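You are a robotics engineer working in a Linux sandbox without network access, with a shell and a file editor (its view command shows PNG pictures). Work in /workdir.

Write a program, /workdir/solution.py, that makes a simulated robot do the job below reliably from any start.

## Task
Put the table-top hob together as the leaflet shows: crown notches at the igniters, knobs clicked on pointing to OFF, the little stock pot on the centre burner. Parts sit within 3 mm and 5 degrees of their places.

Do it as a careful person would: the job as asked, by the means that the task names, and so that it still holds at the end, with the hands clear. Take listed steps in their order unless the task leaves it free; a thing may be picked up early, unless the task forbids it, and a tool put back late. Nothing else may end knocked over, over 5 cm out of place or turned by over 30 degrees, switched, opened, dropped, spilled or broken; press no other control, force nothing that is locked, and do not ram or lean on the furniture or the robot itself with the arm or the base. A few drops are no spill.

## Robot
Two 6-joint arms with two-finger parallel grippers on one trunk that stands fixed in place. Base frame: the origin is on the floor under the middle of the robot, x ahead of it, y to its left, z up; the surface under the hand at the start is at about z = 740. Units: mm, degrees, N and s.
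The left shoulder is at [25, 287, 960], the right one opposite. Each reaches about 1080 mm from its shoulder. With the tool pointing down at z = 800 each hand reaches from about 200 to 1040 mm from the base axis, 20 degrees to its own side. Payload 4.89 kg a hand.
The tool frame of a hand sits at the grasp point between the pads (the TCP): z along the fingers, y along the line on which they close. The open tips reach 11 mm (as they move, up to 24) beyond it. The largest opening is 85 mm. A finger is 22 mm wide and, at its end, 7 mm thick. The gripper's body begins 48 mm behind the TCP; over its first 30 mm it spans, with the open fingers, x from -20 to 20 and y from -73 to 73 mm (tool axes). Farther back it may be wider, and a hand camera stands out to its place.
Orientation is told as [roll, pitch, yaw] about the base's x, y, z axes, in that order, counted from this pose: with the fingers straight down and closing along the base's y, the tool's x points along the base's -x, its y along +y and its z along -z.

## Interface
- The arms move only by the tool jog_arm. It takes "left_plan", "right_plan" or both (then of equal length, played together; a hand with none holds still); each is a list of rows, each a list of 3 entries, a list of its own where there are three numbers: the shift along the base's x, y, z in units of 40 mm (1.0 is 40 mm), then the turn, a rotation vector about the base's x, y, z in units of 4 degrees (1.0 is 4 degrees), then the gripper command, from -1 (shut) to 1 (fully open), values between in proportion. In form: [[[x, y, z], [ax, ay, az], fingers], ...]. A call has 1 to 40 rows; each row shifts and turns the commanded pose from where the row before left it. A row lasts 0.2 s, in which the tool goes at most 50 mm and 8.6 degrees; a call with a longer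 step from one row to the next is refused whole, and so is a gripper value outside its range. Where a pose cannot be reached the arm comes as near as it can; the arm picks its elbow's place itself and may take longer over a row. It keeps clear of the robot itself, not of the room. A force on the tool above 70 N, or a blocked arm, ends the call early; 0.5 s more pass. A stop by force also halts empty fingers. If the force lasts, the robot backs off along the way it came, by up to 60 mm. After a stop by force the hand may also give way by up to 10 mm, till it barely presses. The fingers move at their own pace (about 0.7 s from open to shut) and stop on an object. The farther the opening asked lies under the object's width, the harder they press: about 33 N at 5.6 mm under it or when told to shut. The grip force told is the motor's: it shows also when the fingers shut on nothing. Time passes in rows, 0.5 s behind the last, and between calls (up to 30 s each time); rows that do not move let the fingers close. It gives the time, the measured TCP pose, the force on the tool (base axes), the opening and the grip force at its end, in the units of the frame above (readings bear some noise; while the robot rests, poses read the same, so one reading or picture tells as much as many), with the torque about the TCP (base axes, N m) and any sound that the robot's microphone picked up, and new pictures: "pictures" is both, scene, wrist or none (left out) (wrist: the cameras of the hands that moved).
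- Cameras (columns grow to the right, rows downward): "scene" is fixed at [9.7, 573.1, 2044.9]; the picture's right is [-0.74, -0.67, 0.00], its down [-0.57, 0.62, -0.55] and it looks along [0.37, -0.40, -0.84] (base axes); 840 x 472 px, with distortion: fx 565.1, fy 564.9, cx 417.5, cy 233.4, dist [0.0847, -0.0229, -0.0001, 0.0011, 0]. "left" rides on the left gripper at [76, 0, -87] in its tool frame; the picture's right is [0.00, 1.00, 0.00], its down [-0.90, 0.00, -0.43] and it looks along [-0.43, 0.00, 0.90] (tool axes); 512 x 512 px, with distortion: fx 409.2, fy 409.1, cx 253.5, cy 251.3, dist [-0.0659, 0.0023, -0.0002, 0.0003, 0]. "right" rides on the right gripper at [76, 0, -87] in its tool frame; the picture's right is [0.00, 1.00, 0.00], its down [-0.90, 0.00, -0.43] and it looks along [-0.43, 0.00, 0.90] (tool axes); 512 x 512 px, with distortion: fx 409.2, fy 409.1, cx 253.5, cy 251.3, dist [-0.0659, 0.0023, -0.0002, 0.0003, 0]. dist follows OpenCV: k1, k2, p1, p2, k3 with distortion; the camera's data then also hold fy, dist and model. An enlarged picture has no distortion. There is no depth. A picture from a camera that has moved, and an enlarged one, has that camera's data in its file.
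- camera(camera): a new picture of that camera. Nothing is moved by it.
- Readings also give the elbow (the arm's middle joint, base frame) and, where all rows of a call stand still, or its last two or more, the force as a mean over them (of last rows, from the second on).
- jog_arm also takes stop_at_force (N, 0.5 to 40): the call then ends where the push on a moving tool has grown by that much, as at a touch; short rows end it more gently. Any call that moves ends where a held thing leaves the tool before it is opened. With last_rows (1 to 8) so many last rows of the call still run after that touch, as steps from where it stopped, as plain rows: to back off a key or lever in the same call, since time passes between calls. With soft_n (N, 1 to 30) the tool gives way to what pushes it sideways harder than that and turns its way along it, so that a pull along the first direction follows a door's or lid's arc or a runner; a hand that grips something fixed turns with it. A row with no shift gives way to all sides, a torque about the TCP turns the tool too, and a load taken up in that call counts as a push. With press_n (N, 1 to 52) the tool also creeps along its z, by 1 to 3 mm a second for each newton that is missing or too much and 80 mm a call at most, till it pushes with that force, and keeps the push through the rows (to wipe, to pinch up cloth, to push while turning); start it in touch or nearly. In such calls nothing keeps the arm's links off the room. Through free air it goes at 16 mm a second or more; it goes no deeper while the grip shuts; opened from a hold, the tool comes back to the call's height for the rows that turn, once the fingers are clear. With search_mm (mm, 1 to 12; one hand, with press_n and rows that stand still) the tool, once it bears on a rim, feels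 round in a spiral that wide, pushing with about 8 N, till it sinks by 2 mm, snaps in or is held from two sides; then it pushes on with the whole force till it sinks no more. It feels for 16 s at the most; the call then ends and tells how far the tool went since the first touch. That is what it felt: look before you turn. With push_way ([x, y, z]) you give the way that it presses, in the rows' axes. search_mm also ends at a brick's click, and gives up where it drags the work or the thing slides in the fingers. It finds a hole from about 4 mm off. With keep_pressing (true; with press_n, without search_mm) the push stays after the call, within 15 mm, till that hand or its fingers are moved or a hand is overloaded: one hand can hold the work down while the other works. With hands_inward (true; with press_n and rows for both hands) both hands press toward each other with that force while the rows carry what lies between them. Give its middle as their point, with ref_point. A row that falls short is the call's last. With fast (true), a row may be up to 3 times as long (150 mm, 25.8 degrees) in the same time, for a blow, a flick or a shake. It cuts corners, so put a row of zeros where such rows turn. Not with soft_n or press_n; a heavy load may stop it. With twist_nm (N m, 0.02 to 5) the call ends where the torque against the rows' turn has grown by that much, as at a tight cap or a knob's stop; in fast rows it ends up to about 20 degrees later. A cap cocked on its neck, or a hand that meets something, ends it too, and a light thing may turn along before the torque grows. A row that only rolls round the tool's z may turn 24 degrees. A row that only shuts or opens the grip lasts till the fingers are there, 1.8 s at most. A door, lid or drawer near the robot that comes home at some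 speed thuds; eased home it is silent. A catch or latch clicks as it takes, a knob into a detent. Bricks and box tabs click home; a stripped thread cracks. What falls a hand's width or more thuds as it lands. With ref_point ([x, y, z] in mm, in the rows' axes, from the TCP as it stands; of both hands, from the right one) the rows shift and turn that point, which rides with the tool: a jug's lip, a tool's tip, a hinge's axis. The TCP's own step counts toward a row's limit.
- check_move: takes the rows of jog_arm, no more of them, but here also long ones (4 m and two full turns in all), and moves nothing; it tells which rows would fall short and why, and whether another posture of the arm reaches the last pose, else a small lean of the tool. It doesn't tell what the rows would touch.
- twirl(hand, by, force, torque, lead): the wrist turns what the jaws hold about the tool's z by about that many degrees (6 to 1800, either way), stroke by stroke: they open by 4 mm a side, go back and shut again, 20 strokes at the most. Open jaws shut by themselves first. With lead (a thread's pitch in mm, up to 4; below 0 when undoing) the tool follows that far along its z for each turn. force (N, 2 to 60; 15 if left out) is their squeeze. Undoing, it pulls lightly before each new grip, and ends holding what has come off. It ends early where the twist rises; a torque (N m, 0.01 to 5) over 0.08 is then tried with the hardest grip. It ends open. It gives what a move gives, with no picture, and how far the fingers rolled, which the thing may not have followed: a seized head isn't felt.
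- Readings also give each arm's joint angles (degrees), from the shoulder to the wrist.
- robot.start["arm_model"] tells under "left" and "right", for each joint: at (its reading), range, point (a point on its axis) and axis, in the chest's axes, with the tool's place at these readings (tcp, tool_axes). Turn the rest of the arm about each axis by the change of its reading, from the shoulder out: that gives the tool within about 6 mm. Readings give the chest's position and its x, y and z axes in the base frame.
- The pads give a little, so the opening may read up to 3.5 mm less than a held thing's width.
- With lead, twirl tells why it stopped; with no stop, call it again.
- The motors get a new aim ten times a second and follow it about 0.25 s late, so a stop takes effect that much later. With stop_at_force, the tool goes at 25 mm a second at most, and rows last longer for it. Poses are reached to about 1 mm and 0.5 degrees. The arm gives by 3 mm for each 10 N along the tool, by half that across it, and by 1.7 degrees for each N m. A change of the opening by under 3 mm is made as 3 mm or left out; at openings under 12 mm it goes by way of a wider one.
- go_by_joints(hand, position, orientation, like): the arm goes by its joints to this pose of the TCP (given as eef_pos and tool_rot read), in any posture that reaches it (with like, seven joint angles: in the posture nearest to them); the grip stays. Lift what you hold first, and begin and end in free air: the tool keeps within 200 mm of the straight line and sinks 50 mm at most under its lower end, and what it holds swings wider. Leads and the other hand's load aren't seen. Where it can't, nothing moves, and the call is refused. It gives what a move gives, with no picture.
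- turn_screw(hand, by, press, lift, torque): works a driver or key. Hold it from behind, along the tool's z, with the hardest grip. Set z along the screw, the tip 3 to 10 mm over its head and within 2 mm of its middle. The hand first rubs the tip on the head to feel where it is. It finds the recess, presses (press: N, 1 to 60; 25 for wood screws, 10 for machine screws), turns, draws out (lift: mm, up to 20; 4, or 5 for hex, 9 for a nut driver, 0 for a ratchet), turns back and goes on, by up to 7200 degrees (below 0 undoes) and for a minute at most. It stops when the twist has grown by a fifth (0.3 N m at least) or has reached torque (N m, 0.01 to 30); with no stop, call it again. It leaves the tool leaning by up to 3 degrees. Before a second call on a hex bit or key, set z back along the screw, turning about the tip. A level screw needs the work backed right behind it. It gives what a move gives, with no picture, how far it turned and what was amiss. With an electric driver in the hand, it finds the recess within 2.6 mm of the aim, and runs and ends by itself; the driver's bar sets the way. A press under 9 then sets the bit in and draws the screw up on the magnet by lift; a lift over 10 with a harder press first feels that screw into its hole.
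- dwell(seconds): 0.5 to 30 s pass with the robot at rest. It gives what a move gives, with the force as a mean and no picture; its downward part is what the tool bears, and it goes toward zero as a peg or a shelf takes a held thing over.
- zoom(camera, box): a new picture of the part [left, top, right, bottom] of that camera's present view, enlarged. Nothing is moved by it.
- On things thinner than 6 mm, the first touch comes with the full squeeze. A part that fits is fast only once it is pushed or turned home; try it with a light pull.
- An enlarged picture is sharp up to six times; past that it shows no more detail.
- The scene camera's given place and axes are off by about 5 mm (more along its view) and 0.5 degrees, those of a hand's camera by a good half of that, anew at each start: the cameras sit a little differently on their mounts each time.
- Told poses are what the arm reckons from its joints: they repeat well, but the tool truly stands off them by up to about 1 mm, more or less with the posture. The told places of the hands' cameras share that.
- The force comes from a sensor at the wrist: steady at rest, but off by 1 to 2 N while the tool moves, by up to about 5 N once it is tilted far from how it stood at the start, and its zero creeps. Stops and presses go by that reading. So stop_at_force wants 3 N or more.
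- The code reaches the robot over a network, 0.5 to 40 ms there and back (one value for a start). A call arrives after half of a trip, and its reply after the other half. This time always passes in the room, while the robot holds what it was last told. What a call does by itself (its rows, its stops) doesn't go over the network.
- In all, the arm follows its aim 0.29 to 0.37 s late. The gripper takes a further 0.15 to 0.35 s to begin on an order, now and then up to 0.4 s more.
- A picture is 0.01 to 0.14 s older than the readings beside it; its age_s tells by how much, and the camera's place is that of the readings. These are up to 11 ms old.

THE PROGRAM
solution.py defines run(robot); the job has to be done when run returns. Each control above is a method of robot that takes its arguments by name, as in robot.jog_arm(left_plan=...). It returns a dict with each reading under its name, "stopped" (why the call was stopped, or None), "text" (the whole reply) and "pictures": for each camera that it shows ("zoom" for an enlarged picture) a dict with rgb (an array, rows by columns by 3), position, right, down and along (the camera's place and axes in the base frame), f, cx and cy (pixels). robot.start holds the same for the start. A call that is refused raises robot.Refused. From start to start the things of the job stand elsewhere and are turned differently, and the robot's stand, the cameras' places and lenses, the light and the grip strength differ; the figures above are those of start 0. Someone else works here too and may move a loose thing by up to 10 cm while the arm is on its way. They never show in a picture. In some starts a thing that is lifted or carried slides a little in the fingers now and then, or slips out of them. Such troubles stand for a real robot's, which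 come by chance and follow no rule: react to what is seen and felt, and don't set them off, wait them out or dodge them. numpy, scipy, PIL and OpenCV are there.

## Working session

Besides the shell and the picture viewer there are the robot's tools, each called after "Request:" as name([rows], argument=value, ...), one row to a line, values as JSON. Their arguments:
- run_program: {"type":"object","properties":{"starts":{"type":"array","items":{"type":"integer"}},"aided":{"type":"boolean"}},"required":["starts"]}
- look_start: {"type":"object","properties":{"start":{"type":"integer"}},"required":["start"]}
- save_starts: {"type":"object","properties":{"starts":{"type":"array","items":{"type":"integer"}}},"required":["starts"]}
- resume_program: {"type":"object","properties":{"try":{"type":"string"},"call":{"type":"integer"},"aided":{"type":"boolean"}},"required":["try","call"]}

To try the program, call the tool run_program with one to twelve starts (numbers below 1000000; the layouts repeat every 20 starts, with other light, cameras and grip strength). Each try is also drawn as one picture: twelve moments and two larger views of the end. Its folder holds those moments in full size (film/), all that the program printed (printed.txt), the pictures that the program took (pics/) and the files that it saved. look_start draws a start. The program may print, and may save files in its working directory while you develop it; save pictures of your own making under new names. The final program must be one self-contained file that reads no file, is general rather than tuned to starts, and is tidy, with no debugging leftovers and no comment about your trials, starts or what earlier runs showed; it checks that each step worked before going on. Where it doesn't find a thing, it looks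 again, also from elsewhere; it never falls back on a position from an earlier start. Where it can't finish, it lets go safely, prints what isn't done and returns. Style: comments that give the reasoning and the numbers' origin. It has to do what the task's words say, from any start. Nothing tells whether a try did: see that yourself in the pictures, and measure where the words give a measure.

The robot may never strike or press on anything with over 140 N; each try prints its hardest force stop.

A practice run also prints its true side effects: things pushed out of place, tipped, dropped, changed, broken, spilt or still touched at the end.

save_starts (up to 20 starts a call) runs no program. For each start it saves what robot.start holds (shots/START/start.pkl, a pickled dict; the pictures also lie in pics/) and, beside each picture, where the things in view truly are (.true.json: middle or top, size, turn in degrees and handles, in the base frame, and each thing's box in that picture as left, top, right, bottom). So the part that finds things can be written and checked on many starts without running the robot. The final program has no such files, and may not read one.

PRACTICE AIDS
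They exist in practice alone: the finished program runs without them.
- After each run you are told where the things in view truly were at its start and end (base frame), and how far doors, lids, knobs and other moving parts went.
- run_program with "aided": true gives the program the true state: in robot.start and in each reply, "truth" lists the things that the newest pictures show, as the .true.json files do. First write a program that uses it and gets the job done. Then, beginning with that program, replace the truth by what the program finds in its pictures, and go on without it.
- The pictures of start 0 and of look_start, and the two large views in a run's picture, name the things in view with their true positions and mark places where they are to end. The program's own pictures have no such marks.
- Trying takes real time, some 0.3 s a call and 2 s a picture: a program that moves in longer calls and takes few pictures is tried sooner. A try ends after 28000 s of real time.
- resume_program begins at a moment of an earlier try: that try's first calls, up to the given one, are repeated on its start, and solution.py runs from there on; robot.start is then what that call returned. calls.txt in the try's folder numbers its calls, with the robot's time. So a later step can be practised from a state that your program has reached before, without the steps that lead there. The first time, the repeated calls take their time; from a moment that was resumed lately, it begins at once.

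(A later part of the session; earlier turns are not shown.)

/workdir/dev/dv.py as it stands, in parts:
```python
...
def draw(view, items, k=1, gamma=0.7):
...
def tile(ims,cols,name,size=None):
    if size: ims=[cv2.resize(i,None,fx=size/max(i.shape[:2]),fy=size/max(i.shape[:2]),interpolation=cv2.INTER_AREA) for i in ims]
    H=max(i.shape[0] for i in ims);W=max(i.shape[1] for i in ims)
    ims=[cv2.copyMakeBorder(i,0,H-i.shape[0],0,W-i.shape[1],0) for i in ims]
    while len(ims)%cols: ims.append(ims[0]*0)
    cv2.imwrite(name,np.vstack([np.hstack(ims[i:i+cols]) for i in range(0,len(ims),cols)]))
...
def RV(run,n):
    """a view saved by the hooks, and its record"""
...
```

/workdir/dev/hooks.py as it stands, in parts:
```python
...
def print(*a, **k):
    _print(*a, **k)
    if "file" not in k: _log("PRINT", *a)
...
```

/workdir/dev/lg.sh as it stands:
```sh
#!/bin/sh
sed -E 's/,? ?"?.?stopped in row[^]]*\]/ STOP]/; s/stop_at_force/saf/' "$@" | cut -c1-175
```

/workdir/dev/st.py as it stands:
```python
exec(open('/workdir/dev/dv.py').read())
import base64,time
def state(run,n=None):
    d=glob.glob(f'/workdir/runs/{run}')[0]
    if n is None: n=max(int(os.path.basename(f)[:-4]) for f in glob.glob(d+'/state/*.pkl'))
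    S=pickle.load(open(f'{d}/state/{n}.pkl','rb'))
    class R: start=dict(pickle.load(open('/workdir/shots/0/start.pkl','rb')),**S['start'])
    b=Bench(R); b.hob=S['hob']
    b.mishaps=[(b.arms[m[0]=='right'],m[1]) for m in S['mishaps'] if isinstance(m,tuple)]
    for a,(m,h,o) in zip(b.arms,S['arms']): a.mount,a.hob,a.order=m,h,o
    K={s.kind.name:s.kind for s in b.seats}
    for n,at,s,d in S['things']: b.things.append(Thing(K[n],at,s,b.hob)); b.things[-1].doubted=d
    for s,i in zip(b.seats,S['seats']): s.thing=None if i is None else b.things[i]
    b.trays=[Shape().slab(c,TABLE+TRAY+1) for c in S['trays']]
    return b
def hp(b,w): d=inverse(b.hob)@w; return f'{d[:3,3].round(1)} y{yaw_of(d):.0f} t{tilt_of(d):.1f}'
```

```bash
cd /workdir; ls runs/022_start53/film | head -20; for s in 53 42 48 54 46 51; do echo "== $s"; grep -E "INJECTED|FOUND|NOPLAN|PRINT" runs/022_start$s/log.txt | awk '/INJECTED|PRINT/{f=1} f' | tail -n 12 | cut -c1-150; done
```

```text
00_0s.png
01_57s.png
02_103s.png
03_188s.png
04_298s.png
05_461s.png
06_640s.png
07_876s.png
08_1082s.png
09_1338s.png
10_1568s.png
11_1842s.png
== 53
[596 1066s] PRINT left grate: it isn't where it was
[665 1207s]   FOUND side grate [ -7.48 183.38  -4.39] y0.0 t0.4 s0.44
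[669 1218s] PRINT left grate: it isn't where it was
[738 1360s]   FOUND side grate [ -7.37 183.15  -4.84] y-0.3 t0.5 s0.44
[741 1367s] PRINT left grate: it isn't where it was
[811 1514s]   FOUND side grate [ -7.48 182.99  -4.61] y-0.3 t0.5 s0.45
[815 1526s] PRINT left grate: it isn't where it was
[884 1668s]   FOUND side grate [ -7.63 183.45  -4.24] y-0.1 t0.5 s0.44
[887 1678s] PRINT left grate: it isn't where it was
[957 1827s]   FOUND side grate [ -7.55 183.64  -4.02] y-0.1 t0.5 s0.44
[961 1838s] PRINT left grate: it isn't where it was
[962 1842s] PRINT Not done: left grate, middle grate, right grate, left bezel, middle bezel, right bezel, left knob, middle knob, right knob, pot
== 42
[633 1149s] NOPLAN right knob ['[ -60.69 -288.71  -54.6 ] y12.7 t0.2'] cpu 1.5
[633 1149s] PRINT right knob: there is no way to grip it
[642 1166s]   FOUND knob [ -60.72 -288.87  -54.48] y12.7 t0.2 s0.72
[642 1166s] NOPLAN right knob ['[ -60.72 -288.87  -54.48] y12.7 t0.2'] cpu 1.5
[642 1166s] PRINT right knob: there is no way to grip it
[651 1183s]   FOUND knob [ -60.61 -288.84  -53.9 ] y12.7 t0.2 s0.73
[651 1183s] NOPLAN right knob ['[ -60.61 -288.84  -53.9 ] y12.7 t0.2'] cpu 1.5
[651 1183s] PRINT right knob: there is no way to grip it
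[660 1200s]   FOUND knob [ -60.61 -288.72  -54.35] y12.6 t0.2 s0.72
[660 1200s] NOPLAN right knob ['[ -60.61 -288.72  -54.35] y12.6 t0.2'] cpu 1.6
[660 1200s] PRINT right knob: there is no way to grip it
[661 1211s] PRINT Not done: right knob, pot
== 48
[469 816s] PRINT small cover: injected: the held thing left the tool
[479 832s]   FOUND small cover [84.95 22.06 -0.32] y0.1 t3.5 s0.72
[534 948s] INJECTED centre grate [ 0.17 -0.17 59.45] y-0.3 t0.5
[537 956s] PRINT middle grate: injected: the held thing left the tool
[546 966s]   FOUND centre grate [-13.02  -1.04   3.18] y0.5 t2.1 s0.87
[724 1350s] INJECTED knob [-136.79 -262.2    39.3 ] y-29.6 t16.5
[727 1360s] PRINT right knob: injected: the held thing left the tool
[817 1543s]   FOUND knob [ 96.23 -17.37   8.67] y95.3 t31.3 s0.52
[817 1543s] NOPLAN right knob ['[ 96.23 -17.37   8.67] y95.3 t31.3'] cpu 1.7
[817 1543s] PRINT right knob: there is no way to grip it
[964 1842s] PRINT right knob: it is nowhere to be seen
[965 1848s] PRINT Not done: right knob, pot
== 54
[221 293s] PRINT medium crown: it isn't where it was
[226 301s]   FOUND medium crown [ -29.7  -357.08  -54.89] y-128.9 t0.1 s0.82
[323 524s] INJECTED medium cover [  27.39 -159.09   44.94] y15.3 t0.2
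[326 536s] PRINT medium cover: injected: the held thing left the tool
[335 544s]   FOUND medium cover [  48.8  -154.62    6.52] y0.7 t22.0 s0.77
[365 606s] INJECTED small cover [79.69  6.26 40.97] y0.1 t0.4
[368 617s] PRINT small cover: injected: the held thing left the tool
[377 625s]   FOUND small cover [ 84.53 -61.84   0.22] y0.0 t0.1 s0.87
[448 773s] INJECTED centre grate [109.18 -77.5   51.57] y1.8 t0.9
[451 783s] PRINT middle grate: injected: the held thing left the tool
[639 1087s] PRINT middle grate: it is nowhere to be seen
[640 1092s] PRINT Not done: middle grate, right grate, left bezel, middle bezel, right bezel, left knob, middle knob, right knob, pot
== 46
[570 984s]   FOUND side grate [237.19  22.14 -52.22] y0.1 t0.3 s0.82
[644 1148s] PRINT right bezel: it isn't where it was
[687 1232s]   FOUND bezel [ -67.04 -328.24  -55.  ] y0.0 t7.1 s0.54
[692 1250s] PRINT right bezel: it isn't where it was
[702 1266s]   FOUND bezel [ -65.93 -327.88  -54.48] y0.0 t0.3 s0.52
[702 1266s] NOPLAN right bezel ['[ -65.93 -327.88  -54.48] y0.0 t0.3'] cpu 24.2
[702 1266s] PRINT right bezel: there is no way to grip it
[733 1346s]   FOUND bezel [ -65.16 -328.07  -53.97] y0.0 t0.3 s0.49
[835 1577s] INJECTED pot [ 0.07  0.39 66.11] y0.0 t0.1
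[842 1596s] PRINT pot: injected: the held thing left the tool
[966 1854s] PRINT pot: it is nowhere to be seen
[967 1864s] PRINT Not done: pot
== 51
[516 934s] NOPLAN small cover ['[ 76.18 -29.71  -3.24] y0.2 t0.4'] cpu 21.6
[516 934s] PRINT small cover: there is no way to grip it
[540 995s]   FOUND small cover [ 76.45 -29.36  -3.84] y0.2 t0.5 s0.90
[540 995s] NOPLAN small cover ['[ 76.45 -29.36  -3.84] y0.2 t0.5'] cpu 23.6
[540 995s] PRINT small cover: there is no way to grip it
[586 1106s]   FOUND small cover [ 75.79 -29.47  -2.75] y0.2 t2.2 s0.55
[586 1106s] NOPLAN small cover ['[ 75.79 -29.47  -2.75] y0.2 t2.2'] cpu 24.3
[586 1106s] PRINT small cover: there is no way to grip it
[610 1170s]   FOUND small cover [ 76.32 -29.39  -3.51] y0.2 t0.5 s0.89
[610 1170s] NOPLAN small cover ['[ 76.32 -29.39  -3.51] y0.2 t0.5'] cpu 27.6
[610 1170s] PRINT small cover: there is no way to grip it
[611 1202s] PRINT Not done: small cover, left grate, middle grate, right grate, left bezel, middle bezel, right bezel, left knob, middle knob, right k
```

```bash
cd /workdir; cat > /tmp/a.py <<'E'
import cv2,glob
exec(open('/workdir/dev/dv.py').read())
ims=[cv2.imread(sorted(glob.glob(f'/workdir/runs/022_start{s}/film/*.png'))[-1]) for s in (53,42,48,54,46,51)]
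print(ims[0].shape)
tile(ims,2,'/tmp/a.png',900)
E
python3 /tmp/a.py; ls runs/022_start53
```

```text
(400, 640, 3)
calls.txt
film
film.png
log.txt
pics
printed.txt
solution.py
state
v
```

View /tmp/a.png

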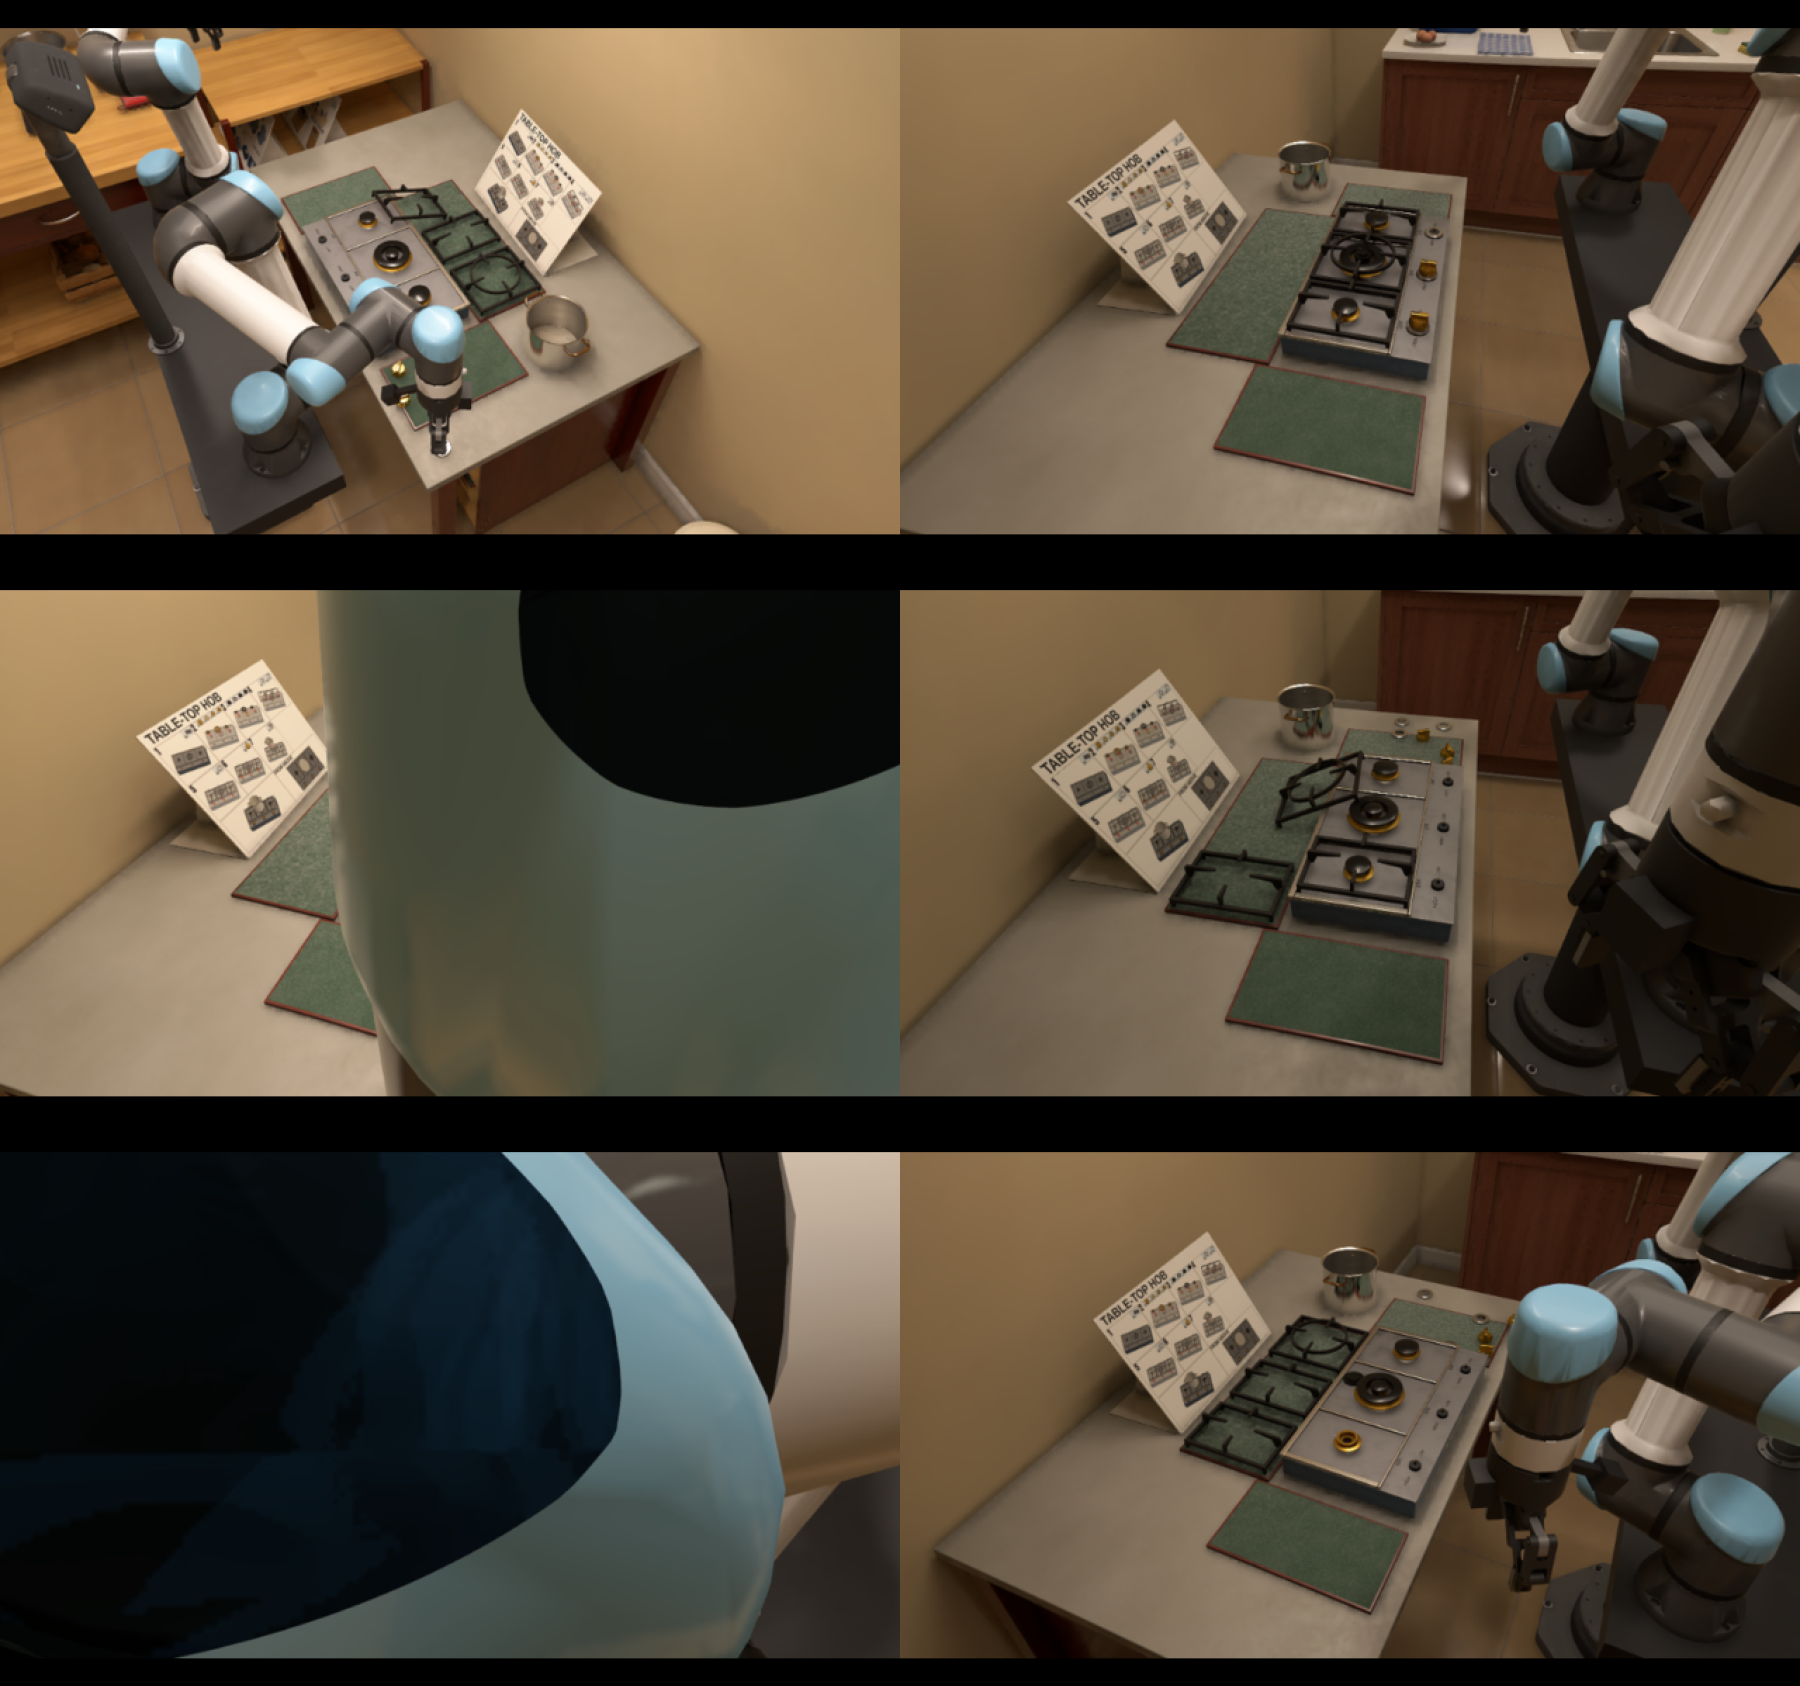

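```bash
cd /workdir; awk '/INJECTED inner cover/{f=1} f{print} /RESULT inner cover/{if(f)exit}' runs/022_start42/log.txt | sh dev/lg.sh | grep -vE "jog|genexpr" | cut -c1-170; echo;  awk '/INJECTED small cover/{f=1} f{print} /NOPLAN/{if(f)exit}' runs/022_start51/log.txt | sh dev/lg.sh | grep -E "INJ|FOUND|refine small cover.*s0.[5-9]" | cut -c1-170; echo; awk '/INJECTED knob/{f=1} f{print}' runs/022_start48/log.txt | head -24 | cut -c1-170; echo;  awk '/INJECTED pot/{f=1} f{print}' runs/022_start46/log.txt | head -24 | sh dev/lg.sh| cut -c1-170;
```

```text
[290 446s] INJECTED inner cover [72.78  0.42 43.94] y0.1 t0.1
[293 458s] PRINT inner cover: injected: the held thing left the tool
[293 458s] SURVEY [73.  1. 50.] (150.0, 420, (0, 15, 30, 45), 0)
[295 461s]   cand inner cover [ 78.01 -46.89  15.95] y0.1 t0.2 c0.49
[295 461s]   cand inner cover [ -7.05 -32.06  30.83] y0.1 t0.2 c0.25
[295 461s]   cand inner cover [135.28 135.82 -31.54] y0.1 t0.2 c0.31
[300 467s]   refine inner cover [296, 300] [ 78.01 -46.89  15.95] y0.1 t0.2 -> [ 81.06 -42.89   7.69] y0.9 t29.0 s0.34
[300 467s]   refine inner cover [296, 300] [ 80.1  -46.05  -5.94] y0.1 t0.2 -> [ 79.52 -45.62  -2.97] y0.1 t0.5 s0.82
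[301 467s]   refine inner cover [297, 301] [ -7.05 -32.06  30.83] y0.1 t0.2 -> [ -6.56 -30.55  29.69] y0.1 t2.3 s0.15
[301 467s]   refine inner cover [297, 301] [-14.67 -29.41  -4.9 ] y0.1 t0.2 -> [-17.15 -27.52  -3.3 ] y0.1 t2.9 s0.11
[302 467s]   refine inner cover [298, 302] [135.28 135.82 -31.54] y0.1 t0.2 -> [140.24 131.75 -25.31] y0.1 t3.8 s0.13
[302 467s]   refine inner cover [298, 302] [132.23 121.67   3.02] y0.1 t0.2 -> [134.62 119.74   8.22] y0.1 t5.8 s0.13
[302 467s]   FOUND inner cover [ 79.52 -45.62  -2.97] y0.1 t0.5 s0.82
[302 467s] PLAN inner cover -> inner cover left [ 79.52 -45.62  -2.97] y0.1 t0.5 grip [ 0.    0.   28.72] y0.0 t0.0 turn 0 merit 15.6 cpu 0.7
[304 472s]   fit take [304] [ 79.07 -45.56  -3.34] y0.1 t0.5 d [-0.45  0.05 -0.36] [-0. -0. -0.] s0.88
[309 482s]   held [  0.11   0.29 -29.  ] y-0.2 t0.4 moved [-0.18  0.38 -0.32] [ 0. -0. -0.]
[311 484s]   held [  0.03   0.2  -29.02] y-0.2 t0.4 moved [-0.08 -0.09 -0.02] [-0.  0. -0.]
[312 484s]   fit sight_seat [312] [ 0.45  0.33 23.11] y0.2 t0.2 d [ 0.03 -0.14  0.21] [ 0. -0. -0.] s0.75
[315 488s]   goal [ 0.48  0.25 52.13] y0.4 t0.3 now off [-0.11  0.11 11.59] [ 0.3 -0.  -0.1]
[316 491s]   SUNK inner cover off [-0.51  0.21  1.19] [ 0.3 -0.  -0.1]
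[322 502s]   refine inner cover [320, 322] [-0.06  0.67 24.3 ] y0.1 t0.4 -> [ 0.74  0.7  24.7 ] y0.1 t0.2 s0.78
[322 502s] RESULT inner cover [0.31 0.23 1.72] y-0.1 t0.0 s0.78 None

[415 701s] INJECTED small cover [79.64 -4.96 42.37] y18.8 t0.3
[459 786s]   refine small cover [457, 459] [ 67.98 -24.78   1.27] y0.2 t0.2 -> [ 76.26 -31.    -3.31] y0.2 t9.2 s0.58
[459 786s]   FOUND small cover [ 76.26 -31.    -3.31] y0.2 t9.2 s0.58

[724 1350s] INJECTED knob [-136.79 -262.2    39.3 ] y-29.6 t16.5
[725 1356s]   jog right 2 {} [-142.73 -266.49   85.18] y-26.1 t9.9 F [0.4, 0.2, 0.3] w 0.0 []
[726 1358s]   jog right 2 {} [-142.73 -266.49   85.18] y-26.1 t9.9 F [0.2, 0.2, 0.4] w 6.0 []
[727 1360s] PRINT right knob: injected: the held thing left the tool
[727 1360s] SURVEY [-141. -262.   54.] (150.0, 420, (0, 15, 30, 45), 0)
[729 1363s]   cand knob [ -95.97 -312.37  -62.78] y150.1 t0.1 c0.53
[729 1363s]   cand knob [-106.02 -304.88  -17.79] y150.1 t0.1 c0.45
[729 1363s]   cand knob [-153.72 -179.94   45.17] y120.1 t0.1 c0.44
[734 1367s]   refine knob [730, 734] [ -95.97 -312.37  -62.78] y150.1 t0.1 -> [ -92.77 -312.85  -63.21] y157.9 t3.6 s0.22
[734 1367s]   refine knob [730, 734] [ -92.85 -315.97  -58.9 ] y150.1 t0.1 -> [-103.6  -307.11  -54.28] y149.4 t23.7 s0.26
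[735 1367s]   refine knob [731, 735] [-106.02 -304.88  -17.79] y150.1 t0.1 -> [-110.81 -302.15  -19.62] y136.1 t24.4 s0.26
[735 1367s]   refine knob [731, 735] [ -96.5  -310.05  -50.79] y150.1 t0.1 -> [ -95.12 -312.1   -46.16] y150.2 t5.3 s0.25
[736 1367s]   refine knob [732, 736] [-153.72 -179.94   45.17] y120.1 t0.1 -> [-151.92 -178.02   51.74] y-134.0 t1.4 s0.13
[736 1367s]   refine knob [732, 736] [-146.11 -170.14    6.34] y120.1 t0.1 -> [-150.02 -164.48    0.07] y-57.7 t2.3 s0.15
[736 1367s] SURVEY [  0. 400. -54.] (220, 420, (0,), 0)
[739 1379s] SURVEY [250. 400. -54.] (220, 420, (0,), 0)
[741 1382s]   cand knob [100.14 239.82   0.42] y60.1 t0.1 c0.31
[744 1387s]   refine knob [742, 744] [100.14 239.82   0.42] y60.1 t0.1 -> [104.12 234.61  -2.12] y-92.1 t2.5 s0.10
[744 1387s] SURVEY [240. 100. -54.] (220, 420, (0,), 0)
[746 1395s] SURVEY [ 260. -300.  -54.] (220, 420, (0,), 0)
[749 1404s]   cand knob [ 315.06 -342.44  -62.41] y120.1 t0.1 c0.25
[752 1408s]   refine knob [750, 752] [ 315.06 -342.44  -62.41] y120.1 t0.1 -> [ 316.75 -346.51  -63.67] y-70.7 t1.7 s0.07
[752 1408s] SURVEY [ -20. -430.  -54.] (220, 420, (0,), 0)
[754 1412s]   cand knob [ -97.63 -307.59  -62.78] y60.1 t0.1 c0.49

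[835 1577s] INJECTED pot [ 0.07  0.39 66.11] y0.0 t0.1
[836 1580s]   jog right 2 {} [-68.72  25.36 182.43] y70.7 t6.8 F [-0.9, 0.1, -0.1] w 7.7 []
[837 1582s]   jog right 9 {'saf': 30} [-68.65  24.98 209.43] y70.4 t6.6 F [-0.1, -0.6, -4.2] w 6.1 []
[839 1590s]   jog right 17 {'saf': 10} [ 196.3  -387.14  149.02] y70.4 t6.8 F [-0.9, 0.0, -4.4] w 3.2 [ STOP]
[840 1592s]   jog right 40 {'saf': 4} [ 196.2  -387.24  149.02] y70.4 t6.8 F [-0.6, -0.2, -4.6] w 3.2 [ STOP]
[841 1593s]   jog right 2 {} [ 196.   -387.14  149.32] y70.5 t6.7 F [-1.2, 0.4, 0.8] w 9.9 []
[842 1596s] PRINT pot: injected: the held thing left the tool
[842 1596s] SURVEY [ 265. -412.   96.] (150.0, 420, (0, 15, 30, 45), 0)
[842 1596s]   survey hitch no hand can look there
[842 1596s] SURVEY [  0. 400. -54.] (220, 420, (0,), 0)
[845 1604s]   cand pot [-60.09 200.     0.31] y8.0 t0.3 c0.49
[848 1610s]   refine pot [846, 848] [-60.09 200.     0.31] y8.0 t0.3 -> [-51.68 194.    -5.83] y-171.2 t1.3 s0.27
[848 1610s] SURVEY [250. 400. -54.] (220, 420, (0,), 0)
[850 1616s]   cand pot [ 50.02 369.83 -53.32] y52.0 t0.3 c0.44
[853 1620s]   refine pot [851, 853] [ 50.02 369.83 -53.32] y52.0 t0.3 -> [ 47.84 370.27 -56.83] y19.6 t0.3 s0.15
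[853 1620s] SURVEY [240. 100. -54.] (220, 420, (0,), 0)
[855 1625s]   cand pot [ 39.72 109.88   0.88] y124.0 t0.3 c0.52
[858 1629s]   refine pot [856, 858] [ 39.72 109.88   0.88] y124.0 t0.3 -> [ 38.46 108.38   8.17] y-20.0 t0.7 s0.25
[858 1629s] SURVEY [ 260. -300.  -54.] (220, 420, (0,), 0)
[858 1629s]   survey hitch no hand can look there
[858 1629s] SURVEY [ -20. -430.  -54.] (220, 420, (0,), 0)
[861 1639s]   cand pot [ 169.94 -374.83  -52.02] y0.0 t0.3 c0.56
[864 1645s]   refine pot [862, 864] [ 169.94 -374.83  -52.02] y0.0 t0.3 -> [ 163.82 -372.63  -52.12] y177.8 t0.9 s0.33
[864 1645s] SURVEY [  0. 130.   9.] (220, 420, (0,), 0)
```

```bash
cd /workdir; f(){ grep -E "INJECTED|FOUND|PLAN|PRINT|fit take|RESULT|hitch" runs/022_start$1/log.txt | grep -B$3 -A$4 -E "$2" | cut -c1-165; echo; }; f 46 "PRINT middle grate: stopped" 2 14; f 46 "right bezel: it isn't" 3 2; f 40 "no way" 3 4; f 51 askew 5 4; f 44 "met something" 3 4
```

```text
[465 759s] PLAN middle grate -> middle grate right [ 237.12 -174.78  -52.02] y-0.1 t0.3 grip [-67.8   -6.39  50.79] y90.0 t20.0 turn 0 merit 13.1 cpu 0.6
[469 774s]   fit take [469] [ 237.26 -175.63  -51.66] y-0.1 t0.4 d [ 0.15 -0.86  0.36] [-0.2  0.  -0. ] s0.77
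[477 791s] PRINT middle grate: stopped in row 4 (right hand): the held thing left the tool; the commanded pose is now the measured one
[477 791s]   survey hitch no hand can look there
[493 822s]   survey hitch no hand can look there
[517 882s]   survey hitch no hand can look there
[528 906s]   FOUND centre grate [ 215.74 -171.57  -53.6 ] y-0.3 t0.3 s0.37
[528 906s] NOPLAN middle grate ['[ 215.74 -171.57  -53.6 ] y-0.3 t0.3'] cpu 0.6
[528 906s] PRINT middle grate: there is no way to grip it
[537 915s]   FOUND centre grate [ 245.81 -171.99  -51.93] y-0.6 t0.3 s0.78
[537 915s] PLAN middle grate -> middle grate right [ 245.81 -171.99  -51.93] y-0.6 t0.3 grip [-67.8   -6.39  50.79] y-90.0 t20.0 turn 0 merit 10.3 cpu 0.7
[540 927s]   fit take [540] [ 246.66 -172.28  -52.32] y-0.9 t0.7 d [ 0.85 -0.28 -0.4 ] [-0.3 -0.4 -0.3] s0.70
[560 968s] RESULT middle grate [0.34 0.67 0.23] y-0.3 t0.3 s0.82 None
[560 968s] NOPLAN right grate ['[230.43  21.72 -52.74] y0.2 t0.3'] cpu 0.7
[560 968s] PRINT right grate: there is no way to grip it
[570 984s]   FOUND side grate [237.19  22.14 -52.22] y0.1 t0.3 s0.82
[570 984s] PLAN right grate -> right grate left [237.19  22.14 -52.22] y0.1 t0.3 grip [-66.2    0.    48.46] y-90.0 t0.0 turn 0 merit 14.0 cpu 0.1

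[640 1136s] RESULT middle bezel [ 0.09  0.15 -0.02] y15.2 t0.3 s0.50 None
[640 1136s] PLAN right bezel -> right bezel right [ -67.13 -328.41  -54.9 ] y0.1 t7.0 grip [-3.26 -1.88 23.96] y30.0 t10.0 turn 0 merit 7.0 cpu 2.8
[643 1146s]   fit take [643] [ -65.25 -328.39  -54.25] y0.1 t6.7 d [ 1.8  -0.04  0.84] [ 0.1 -0.4 -0. ] s0.26
[644 1148s] PRINT right bezel: it isn't where it was
[669 1187s]   survey hitch no hand can look there
[687 1232s]   FOUND bezel [ -67.04 -328.24  -55.  ] y0.0 t7.1 s0.54
[687 1232s] PLAN right bezel -> right bezel left [ -67.04 -328.24  -55.  ] y0.0 t7.1 grip [-3.26 -1.88 23.96] y30.0 t10.0 turn -15 merit 5.5 cpu 3.1
[691 1248s]   fit take [691] [ -65.34 -328.22  -54.37] y0.0 t6.9 d [ 1.62 -0.03  0.81] [ 0.1 -0.2 -0. ] s0.20
[692 1250s] PRINT right bezel: it isn't where it was
[702 1266s]   FOUND bezel [ -65.93 -327.88  -54.48] y0.0 t0.3 s0.52
[702 1266s] NOPLAN right bezel ['[ -65.93 -327.88  -54.48] y0.0 t0.3'] cpu 24.2

[508 880s]   FOUND bezel [-144.91    0.31    0.59] y0.2 t0.2 s0.59
[508 880s] RESULT middle bezel [ 0.2  -0.02  0.01] y-0.0 t0.0 s0.59 None
[508 880s] NOPLAN right bezel ['[ -64.06 -310.24  -54.58] y0.2 t0.2'] cpu 21.8
[508 880s] PRINT right bezel: there is no way to grip it
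[518 915s]   FOUND bezel [ -64.19 -310.56  -53.86] y0.2 t0.2 s0.61
[518 915s] PLAN right bezel -> right bezel left [ -64.19 -310.56  -53.86] y0.2 t0.2 grip [ 0.   0.  22.9] y-60.0 t0.0 turn 15 merit 14.2 cpu 1.0
[522 930s]   fit take [522] [ -63.91 -310.36  -53.48] y0.2 t0.2 d [0.29 0.2  0.37] [ 0. -0. -0.] s0.68
[542 967s] RESULT right bezel [ 0.3  -0.39  0.32] y15.0 t0.0 s0.64 None

[274 401s] PLAN medium crown -> medium crown right [ -45.77 -143.68    2.57] y-2.2 t4.7 grip [ 0.    0.   31.75] y135.0 t0.0 turn 0 merit 19.0 cpu 0.9
[277 415s]   fit take [277] [ -46.34 -144.44    1.01] y-1.9 t5.4 d [-0.67 -0.76 -1.53] [-1.5 -0.2  0.4] s0.84
[295 447s] RESULT medium crown [ 0.21  0.07 -0.77] y-0.1 t0.2 s0.83 None
[295 447s] PLAN small crown -> small crown left [   6.69 -428.35  -54.36] y162.1 t0.2 grip [ 3.69 -0.99 34.53] y165.0 t10.0 turn 0 merit 15.4 cpu 0.9
[298 461s]   fit take [298] [   7.68 -428.34  -53.58] y162.4 t0.3 d [-0.94 -0.32  0.77] [0.1 0.2 0.2] s0.69
[317 504s] RESULT small crown [-0.02  0.59  0.54] y-6.8 t0.1 s0.71 it sits askew
[317 504s] PRINT small crown: it sits askew
[317 504s] RESULT small crown [-0.02  0.59  0.54] y-6.8 t0.1 s0.71 it sits askew
[317 504s] PLAN small crown -> small crown left [ -0.3  168.01   5.9 ] y-6.6 t0.2 grip [ 0.    0.   33.47] y150.0 t0.0 turn 0 merit 18.5 cpu 0.4
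[319 507s]   fit take [319] [ -0.4  168.13   5.12] y-6.3 t0.3 d [-0.12  0.11 -0.77] [-0.  -0.1  0.4] s0.67
[337 539s] RESULT small crown [0.11 0.47 0.36] y-0.7 t0.1 s0.61 None
[337 539s] PLAN ring cover -> ring cover left [ 24.24 371.16 -52.14] y0.1 t0.2 grip [-20.    34.64  29.85] y30.0 t0.0 turn 0 merit 16.9 cpu 1.3

[322 501s] RESULT inner cover [-0.53 -0.35 -0.06] y-29.8 t0.1 s0.75 None
[322 501s] PLAN medium cover -> medium cover right [ 107.6  -426.55  -54.56] y0.1 t0.1 grip [ 0.    0.   21.41] y15.0 t0.0 turn 0 merit 10.5 cpu 0.6
[326 515s]   fit take [326] [ 107.58 -426.39  -54.33] y0.1 t0.1 d [-0.02  0.16  0.22] [-0.1  0.   0. ] s0.59
[329 522s] PRINT medium cover: the fingers met something
[336 531s]   FOUND medium cover [  83.56 -408.16  -54.37] y0.1 t0.1 s0.76
[336 531s] PLAN medium cover -> medium cover right [  83.56 -408.16  -54.37] y0.1 t0.1 grip [ 0.    0.   21.41] y45.0 t0.0 turn -15 merit 9.2 cpu 0.6
[339 540s]   fit take [339] [  83.41 -408.15  -54.3 ] y0.1 t0.1 d [-0.15  0.01  0.07] [0.  0.1 0. ] s0.70
[357 573s] RESULT medium cover [0.22 0.16 0.1 ] y-15.0 t0.1 s0.71 None
```

```bash
cd /workdir; grep -E "side grate" runs/022_start46/log.txt | head -14 | cut -c1-170; grep -h "FOUND" runs/022*/log.txt | grep -E "grate|pot" | sed -E 's/.*FOUND //' | sort -t's' -k9 | awk '{print $NF, $0}' | sort | head -24 | cut -c1-110
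```

```text
[39 82s]   cand side grate [ -5.08 190.05   0.58] y0.0 t0.3 c0.60
[39 82s]   cand side grate [-100.09  194.97    0.12] y0.0 t0.3 c0.58
[63 90s]   refine side grate [46, 63] [ -5.08 190.05   0.58] y0.0 t0.3 -> [ -5.95 184.78  -1.74] y0.2 t0.9 s0.42
[64 90s]   refine side grate [47, 64] [-100.09  194.97    0.12] y0.0 t0.3 -> [-98.98 203.88  10.07] y-0.8 t0.6 s0.25
[74 100s]   cand side grate [235.17 194.99 -52.25] y0.0 t0.3 c0.86
[74 100s]   cand side grate [109.87 234.93   1.1 ] y176.0 t0.3 c0.73
[87 105s]   refine side grate [77, 87] [235.17 194.99 -52.25] y0.0 t0.3 -> [237.87 196.94 -53.49] y0.2 t0.4 s0.78
[88 105s]   refine side grate [78, 88] [109.87 234.93   1.1 ] y176.0 t0.3 -> [114.39 235.27   8.34] y178.8 t1.7 s0.30
[93 105s]   FOUND side grate [237.79 196.84 -53.28] y0.1 t0.3 s0.78
[95 111s]   cand side grate [225.06  19.99 -52.13] y0.0 t0.3 c0.86
[109 116s]   refine side grate [98, 109] [225.06  19.99 -52.13] y0.0 t0.3 -> [230.17  22.12 -52.41] y-0.0 t0.3 s0.71
[116 116s]   FOUND side grate [230.43  21.72 -52.74] y0.2 t0.3 s0.71
[465 759s]   refine side grate [463, 465] [ -0.15 167.03   0.53] y-0.1 t0.6 -> [ -1.14 166.53   0.44] y-0.3 t0.2 s0.88
[563 980s]   cand side grate [235.43  21.73 -52.09] y0.0 t0.3 c0.92
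s0.37 centre grate [ 215.74 -171.57  -53.6 ] y-0.3 t0.3 s0.37
s0.43 side grate [ -7.33 183.62  -4.  ] y-0.0 t0.5 s0.43
s0.44 side grate [ -7.37 183.15  -4.84] y-0.3 t0.5 s0.44
s0.44 side grate [ -7.44 183.49  -4.26] y-0.0 t0.4 s0.44
s0.44 side grate [ -7.48 183.38  -4.39] y0.0 t0.4 s0.44
s0.44 side grate [ -7.55 183.64  -4.02] y-0.1 t0.5 s0.44
s0.44 side grate [ -7.63 183.45  -4.24] y-0.1 t0.5 s0.44
s0.45 side grate [ -7.48 182.99  -4.61] y-0.3 t0.5 s0.45
s0.62 pot [ 268.29 -416.24  -63.99] y-10.4 t0.2 s0.62
s0.62 pot [ 290.7  -430.06  -63.55] y172.5 t0.2 s0.62
s0.62 pot [ 292.69 -427.6   -63.98] y176.8 t0.2 s0.62
s0.64 side grate [275.94 281.42 -61.28] y80.7 t0.1 s0.64
s0.66 pot [ 267.5  -412.87  -61.68] y0.1 t0.3 s0.66
s0.66 pot [ 271.9  -426.74  -61.79] y-166.2 t0.4 s0.66
s0.69 centre grate [ 237.35 -173.82  -54.61] y-0.0 t0.2 s0.69
s0.69 pot [ 256.58 -414.59  -64.05] y176.7 t0.1 s0.69
s0.71 pot [ 253.28 -436.83  -63.15] y2.1 t0.1 s0.71
s0.71 pot [ 267.16 -425.17  -63.34] y176.1 t0.2 s0.71
s0.71 side grate [230.43  21.72 -52.74] y0.2 t0.3 s0.71
s0.73 centre grate [ 237.47 -174.15  -53.72] y0.0 t0.2 s0.73
s0.73 side grate [237.55  22.32 -53.81] y0.2 t0.2 s0.73
s0.73 side grate [242.12 197.78 -53.27] y0.4 t0.2 s0.73
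s0.74 centre grate [ 236.94 -174.68  -53.51] y0.1 t0.1 s0.74
s0.74 centre grate [ 237.68 -173.82  -53.83] y0.0 t0.2 s0.74
```

```bash
cd /workdir; cat > /tmp/a.py <<'E'
exec(open('/workdir/dev/st.py').read())
L=[('022_start48',730),('022_start48',734),('022_start42',296),('022_start42',300),('022_start51',457),('022_start51',459)]
tile([draw(RV(r,n),[],1) for r,n in L],3,'/tmp/a.png',520)
E
python3 /tmp/a.py; awk '/INJECTED small cover/{f=1} f{print} /NOPLAN/{if(f)exit}' runs/022_start51/log.txt | head -16 | cut -c1-170
```

```text
[415 701s] INJECTED small cover [79.64 -4.96 42.37] y18.8 t0.3
[416 709s]   jog left 2 {} [76.77 -4.3  66.63] y-11.0 t9.9 F [-0.8, -1.0, -0.8] w 0.0 []
[417 711s]   jog left 2 {} [76.77 -4.3  66.63] y-11.0 t9.9 F [-0.3, -1.0, -0.9] w 5.9 []
[418 713s] PRINT small cover: injected: the held thing left the tool
[418 713s] SURVEY [80. -5. 48.] (150.0, 420, (0, 15, 30, 45), 0)
[420 717s]   cand small cover [   0.11 -155.42   45.86] y0.2 t0.2 c0.58
[420 717s]   cand small cover [-2.84 -5.43 46.14] y0.2 t0.2 c0.55
[420 717s]   cand small cover [-2.78  9.66  1.17] y0.2 t0.2 c0.44
[425 722s]   refine small cover [421, 425] [   0.11 -155.42   45.86] y0.2 t0.2 -> [   4.48 -152.73   37.17] y-0.1 t11.3 s0.23
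[425 722s]   refine small cover [421, 425] [  -6.06 -161.46    6.9 ] y0.2 t0.2 -> [  -8.21 -164.94    1.08] y0.2 t1.4 s0.19
[426 722s]   refine small cover [422, 426] [-2.84 -5.43 46.14] y0.2 t0.2 -> [-2.43 -0.53 40.82] y0.2 t2.9 s0.26
[426 722s]   refine small cover [422, 426] [-5.09 -1.4   8.86] y0.2 t0.2 -> [-5.92 -1.02 15.69] y1.1 t30.4 s0.34
[427 722s]   refine small cover [423, 427] [-2.78  9.66  1.17] y0.2 t0.2 -> [-5.55  5.32  7.55] y0.2 t10.6 s0.27
[427 722s]   refine small cover [423, 427] [-2.57  5.8  22.71] y0.2 t0.2 -> [-7.14  2.48 21.55] y-0.1 t30.5 s0.36
[427 722s] SURVEY [ -0. 400. -54.] (220, 420, (0,), 0)
[429 728s]   cand small cover [170.59 203.01 -52.06] y0.2 t0.2 c0.42
```

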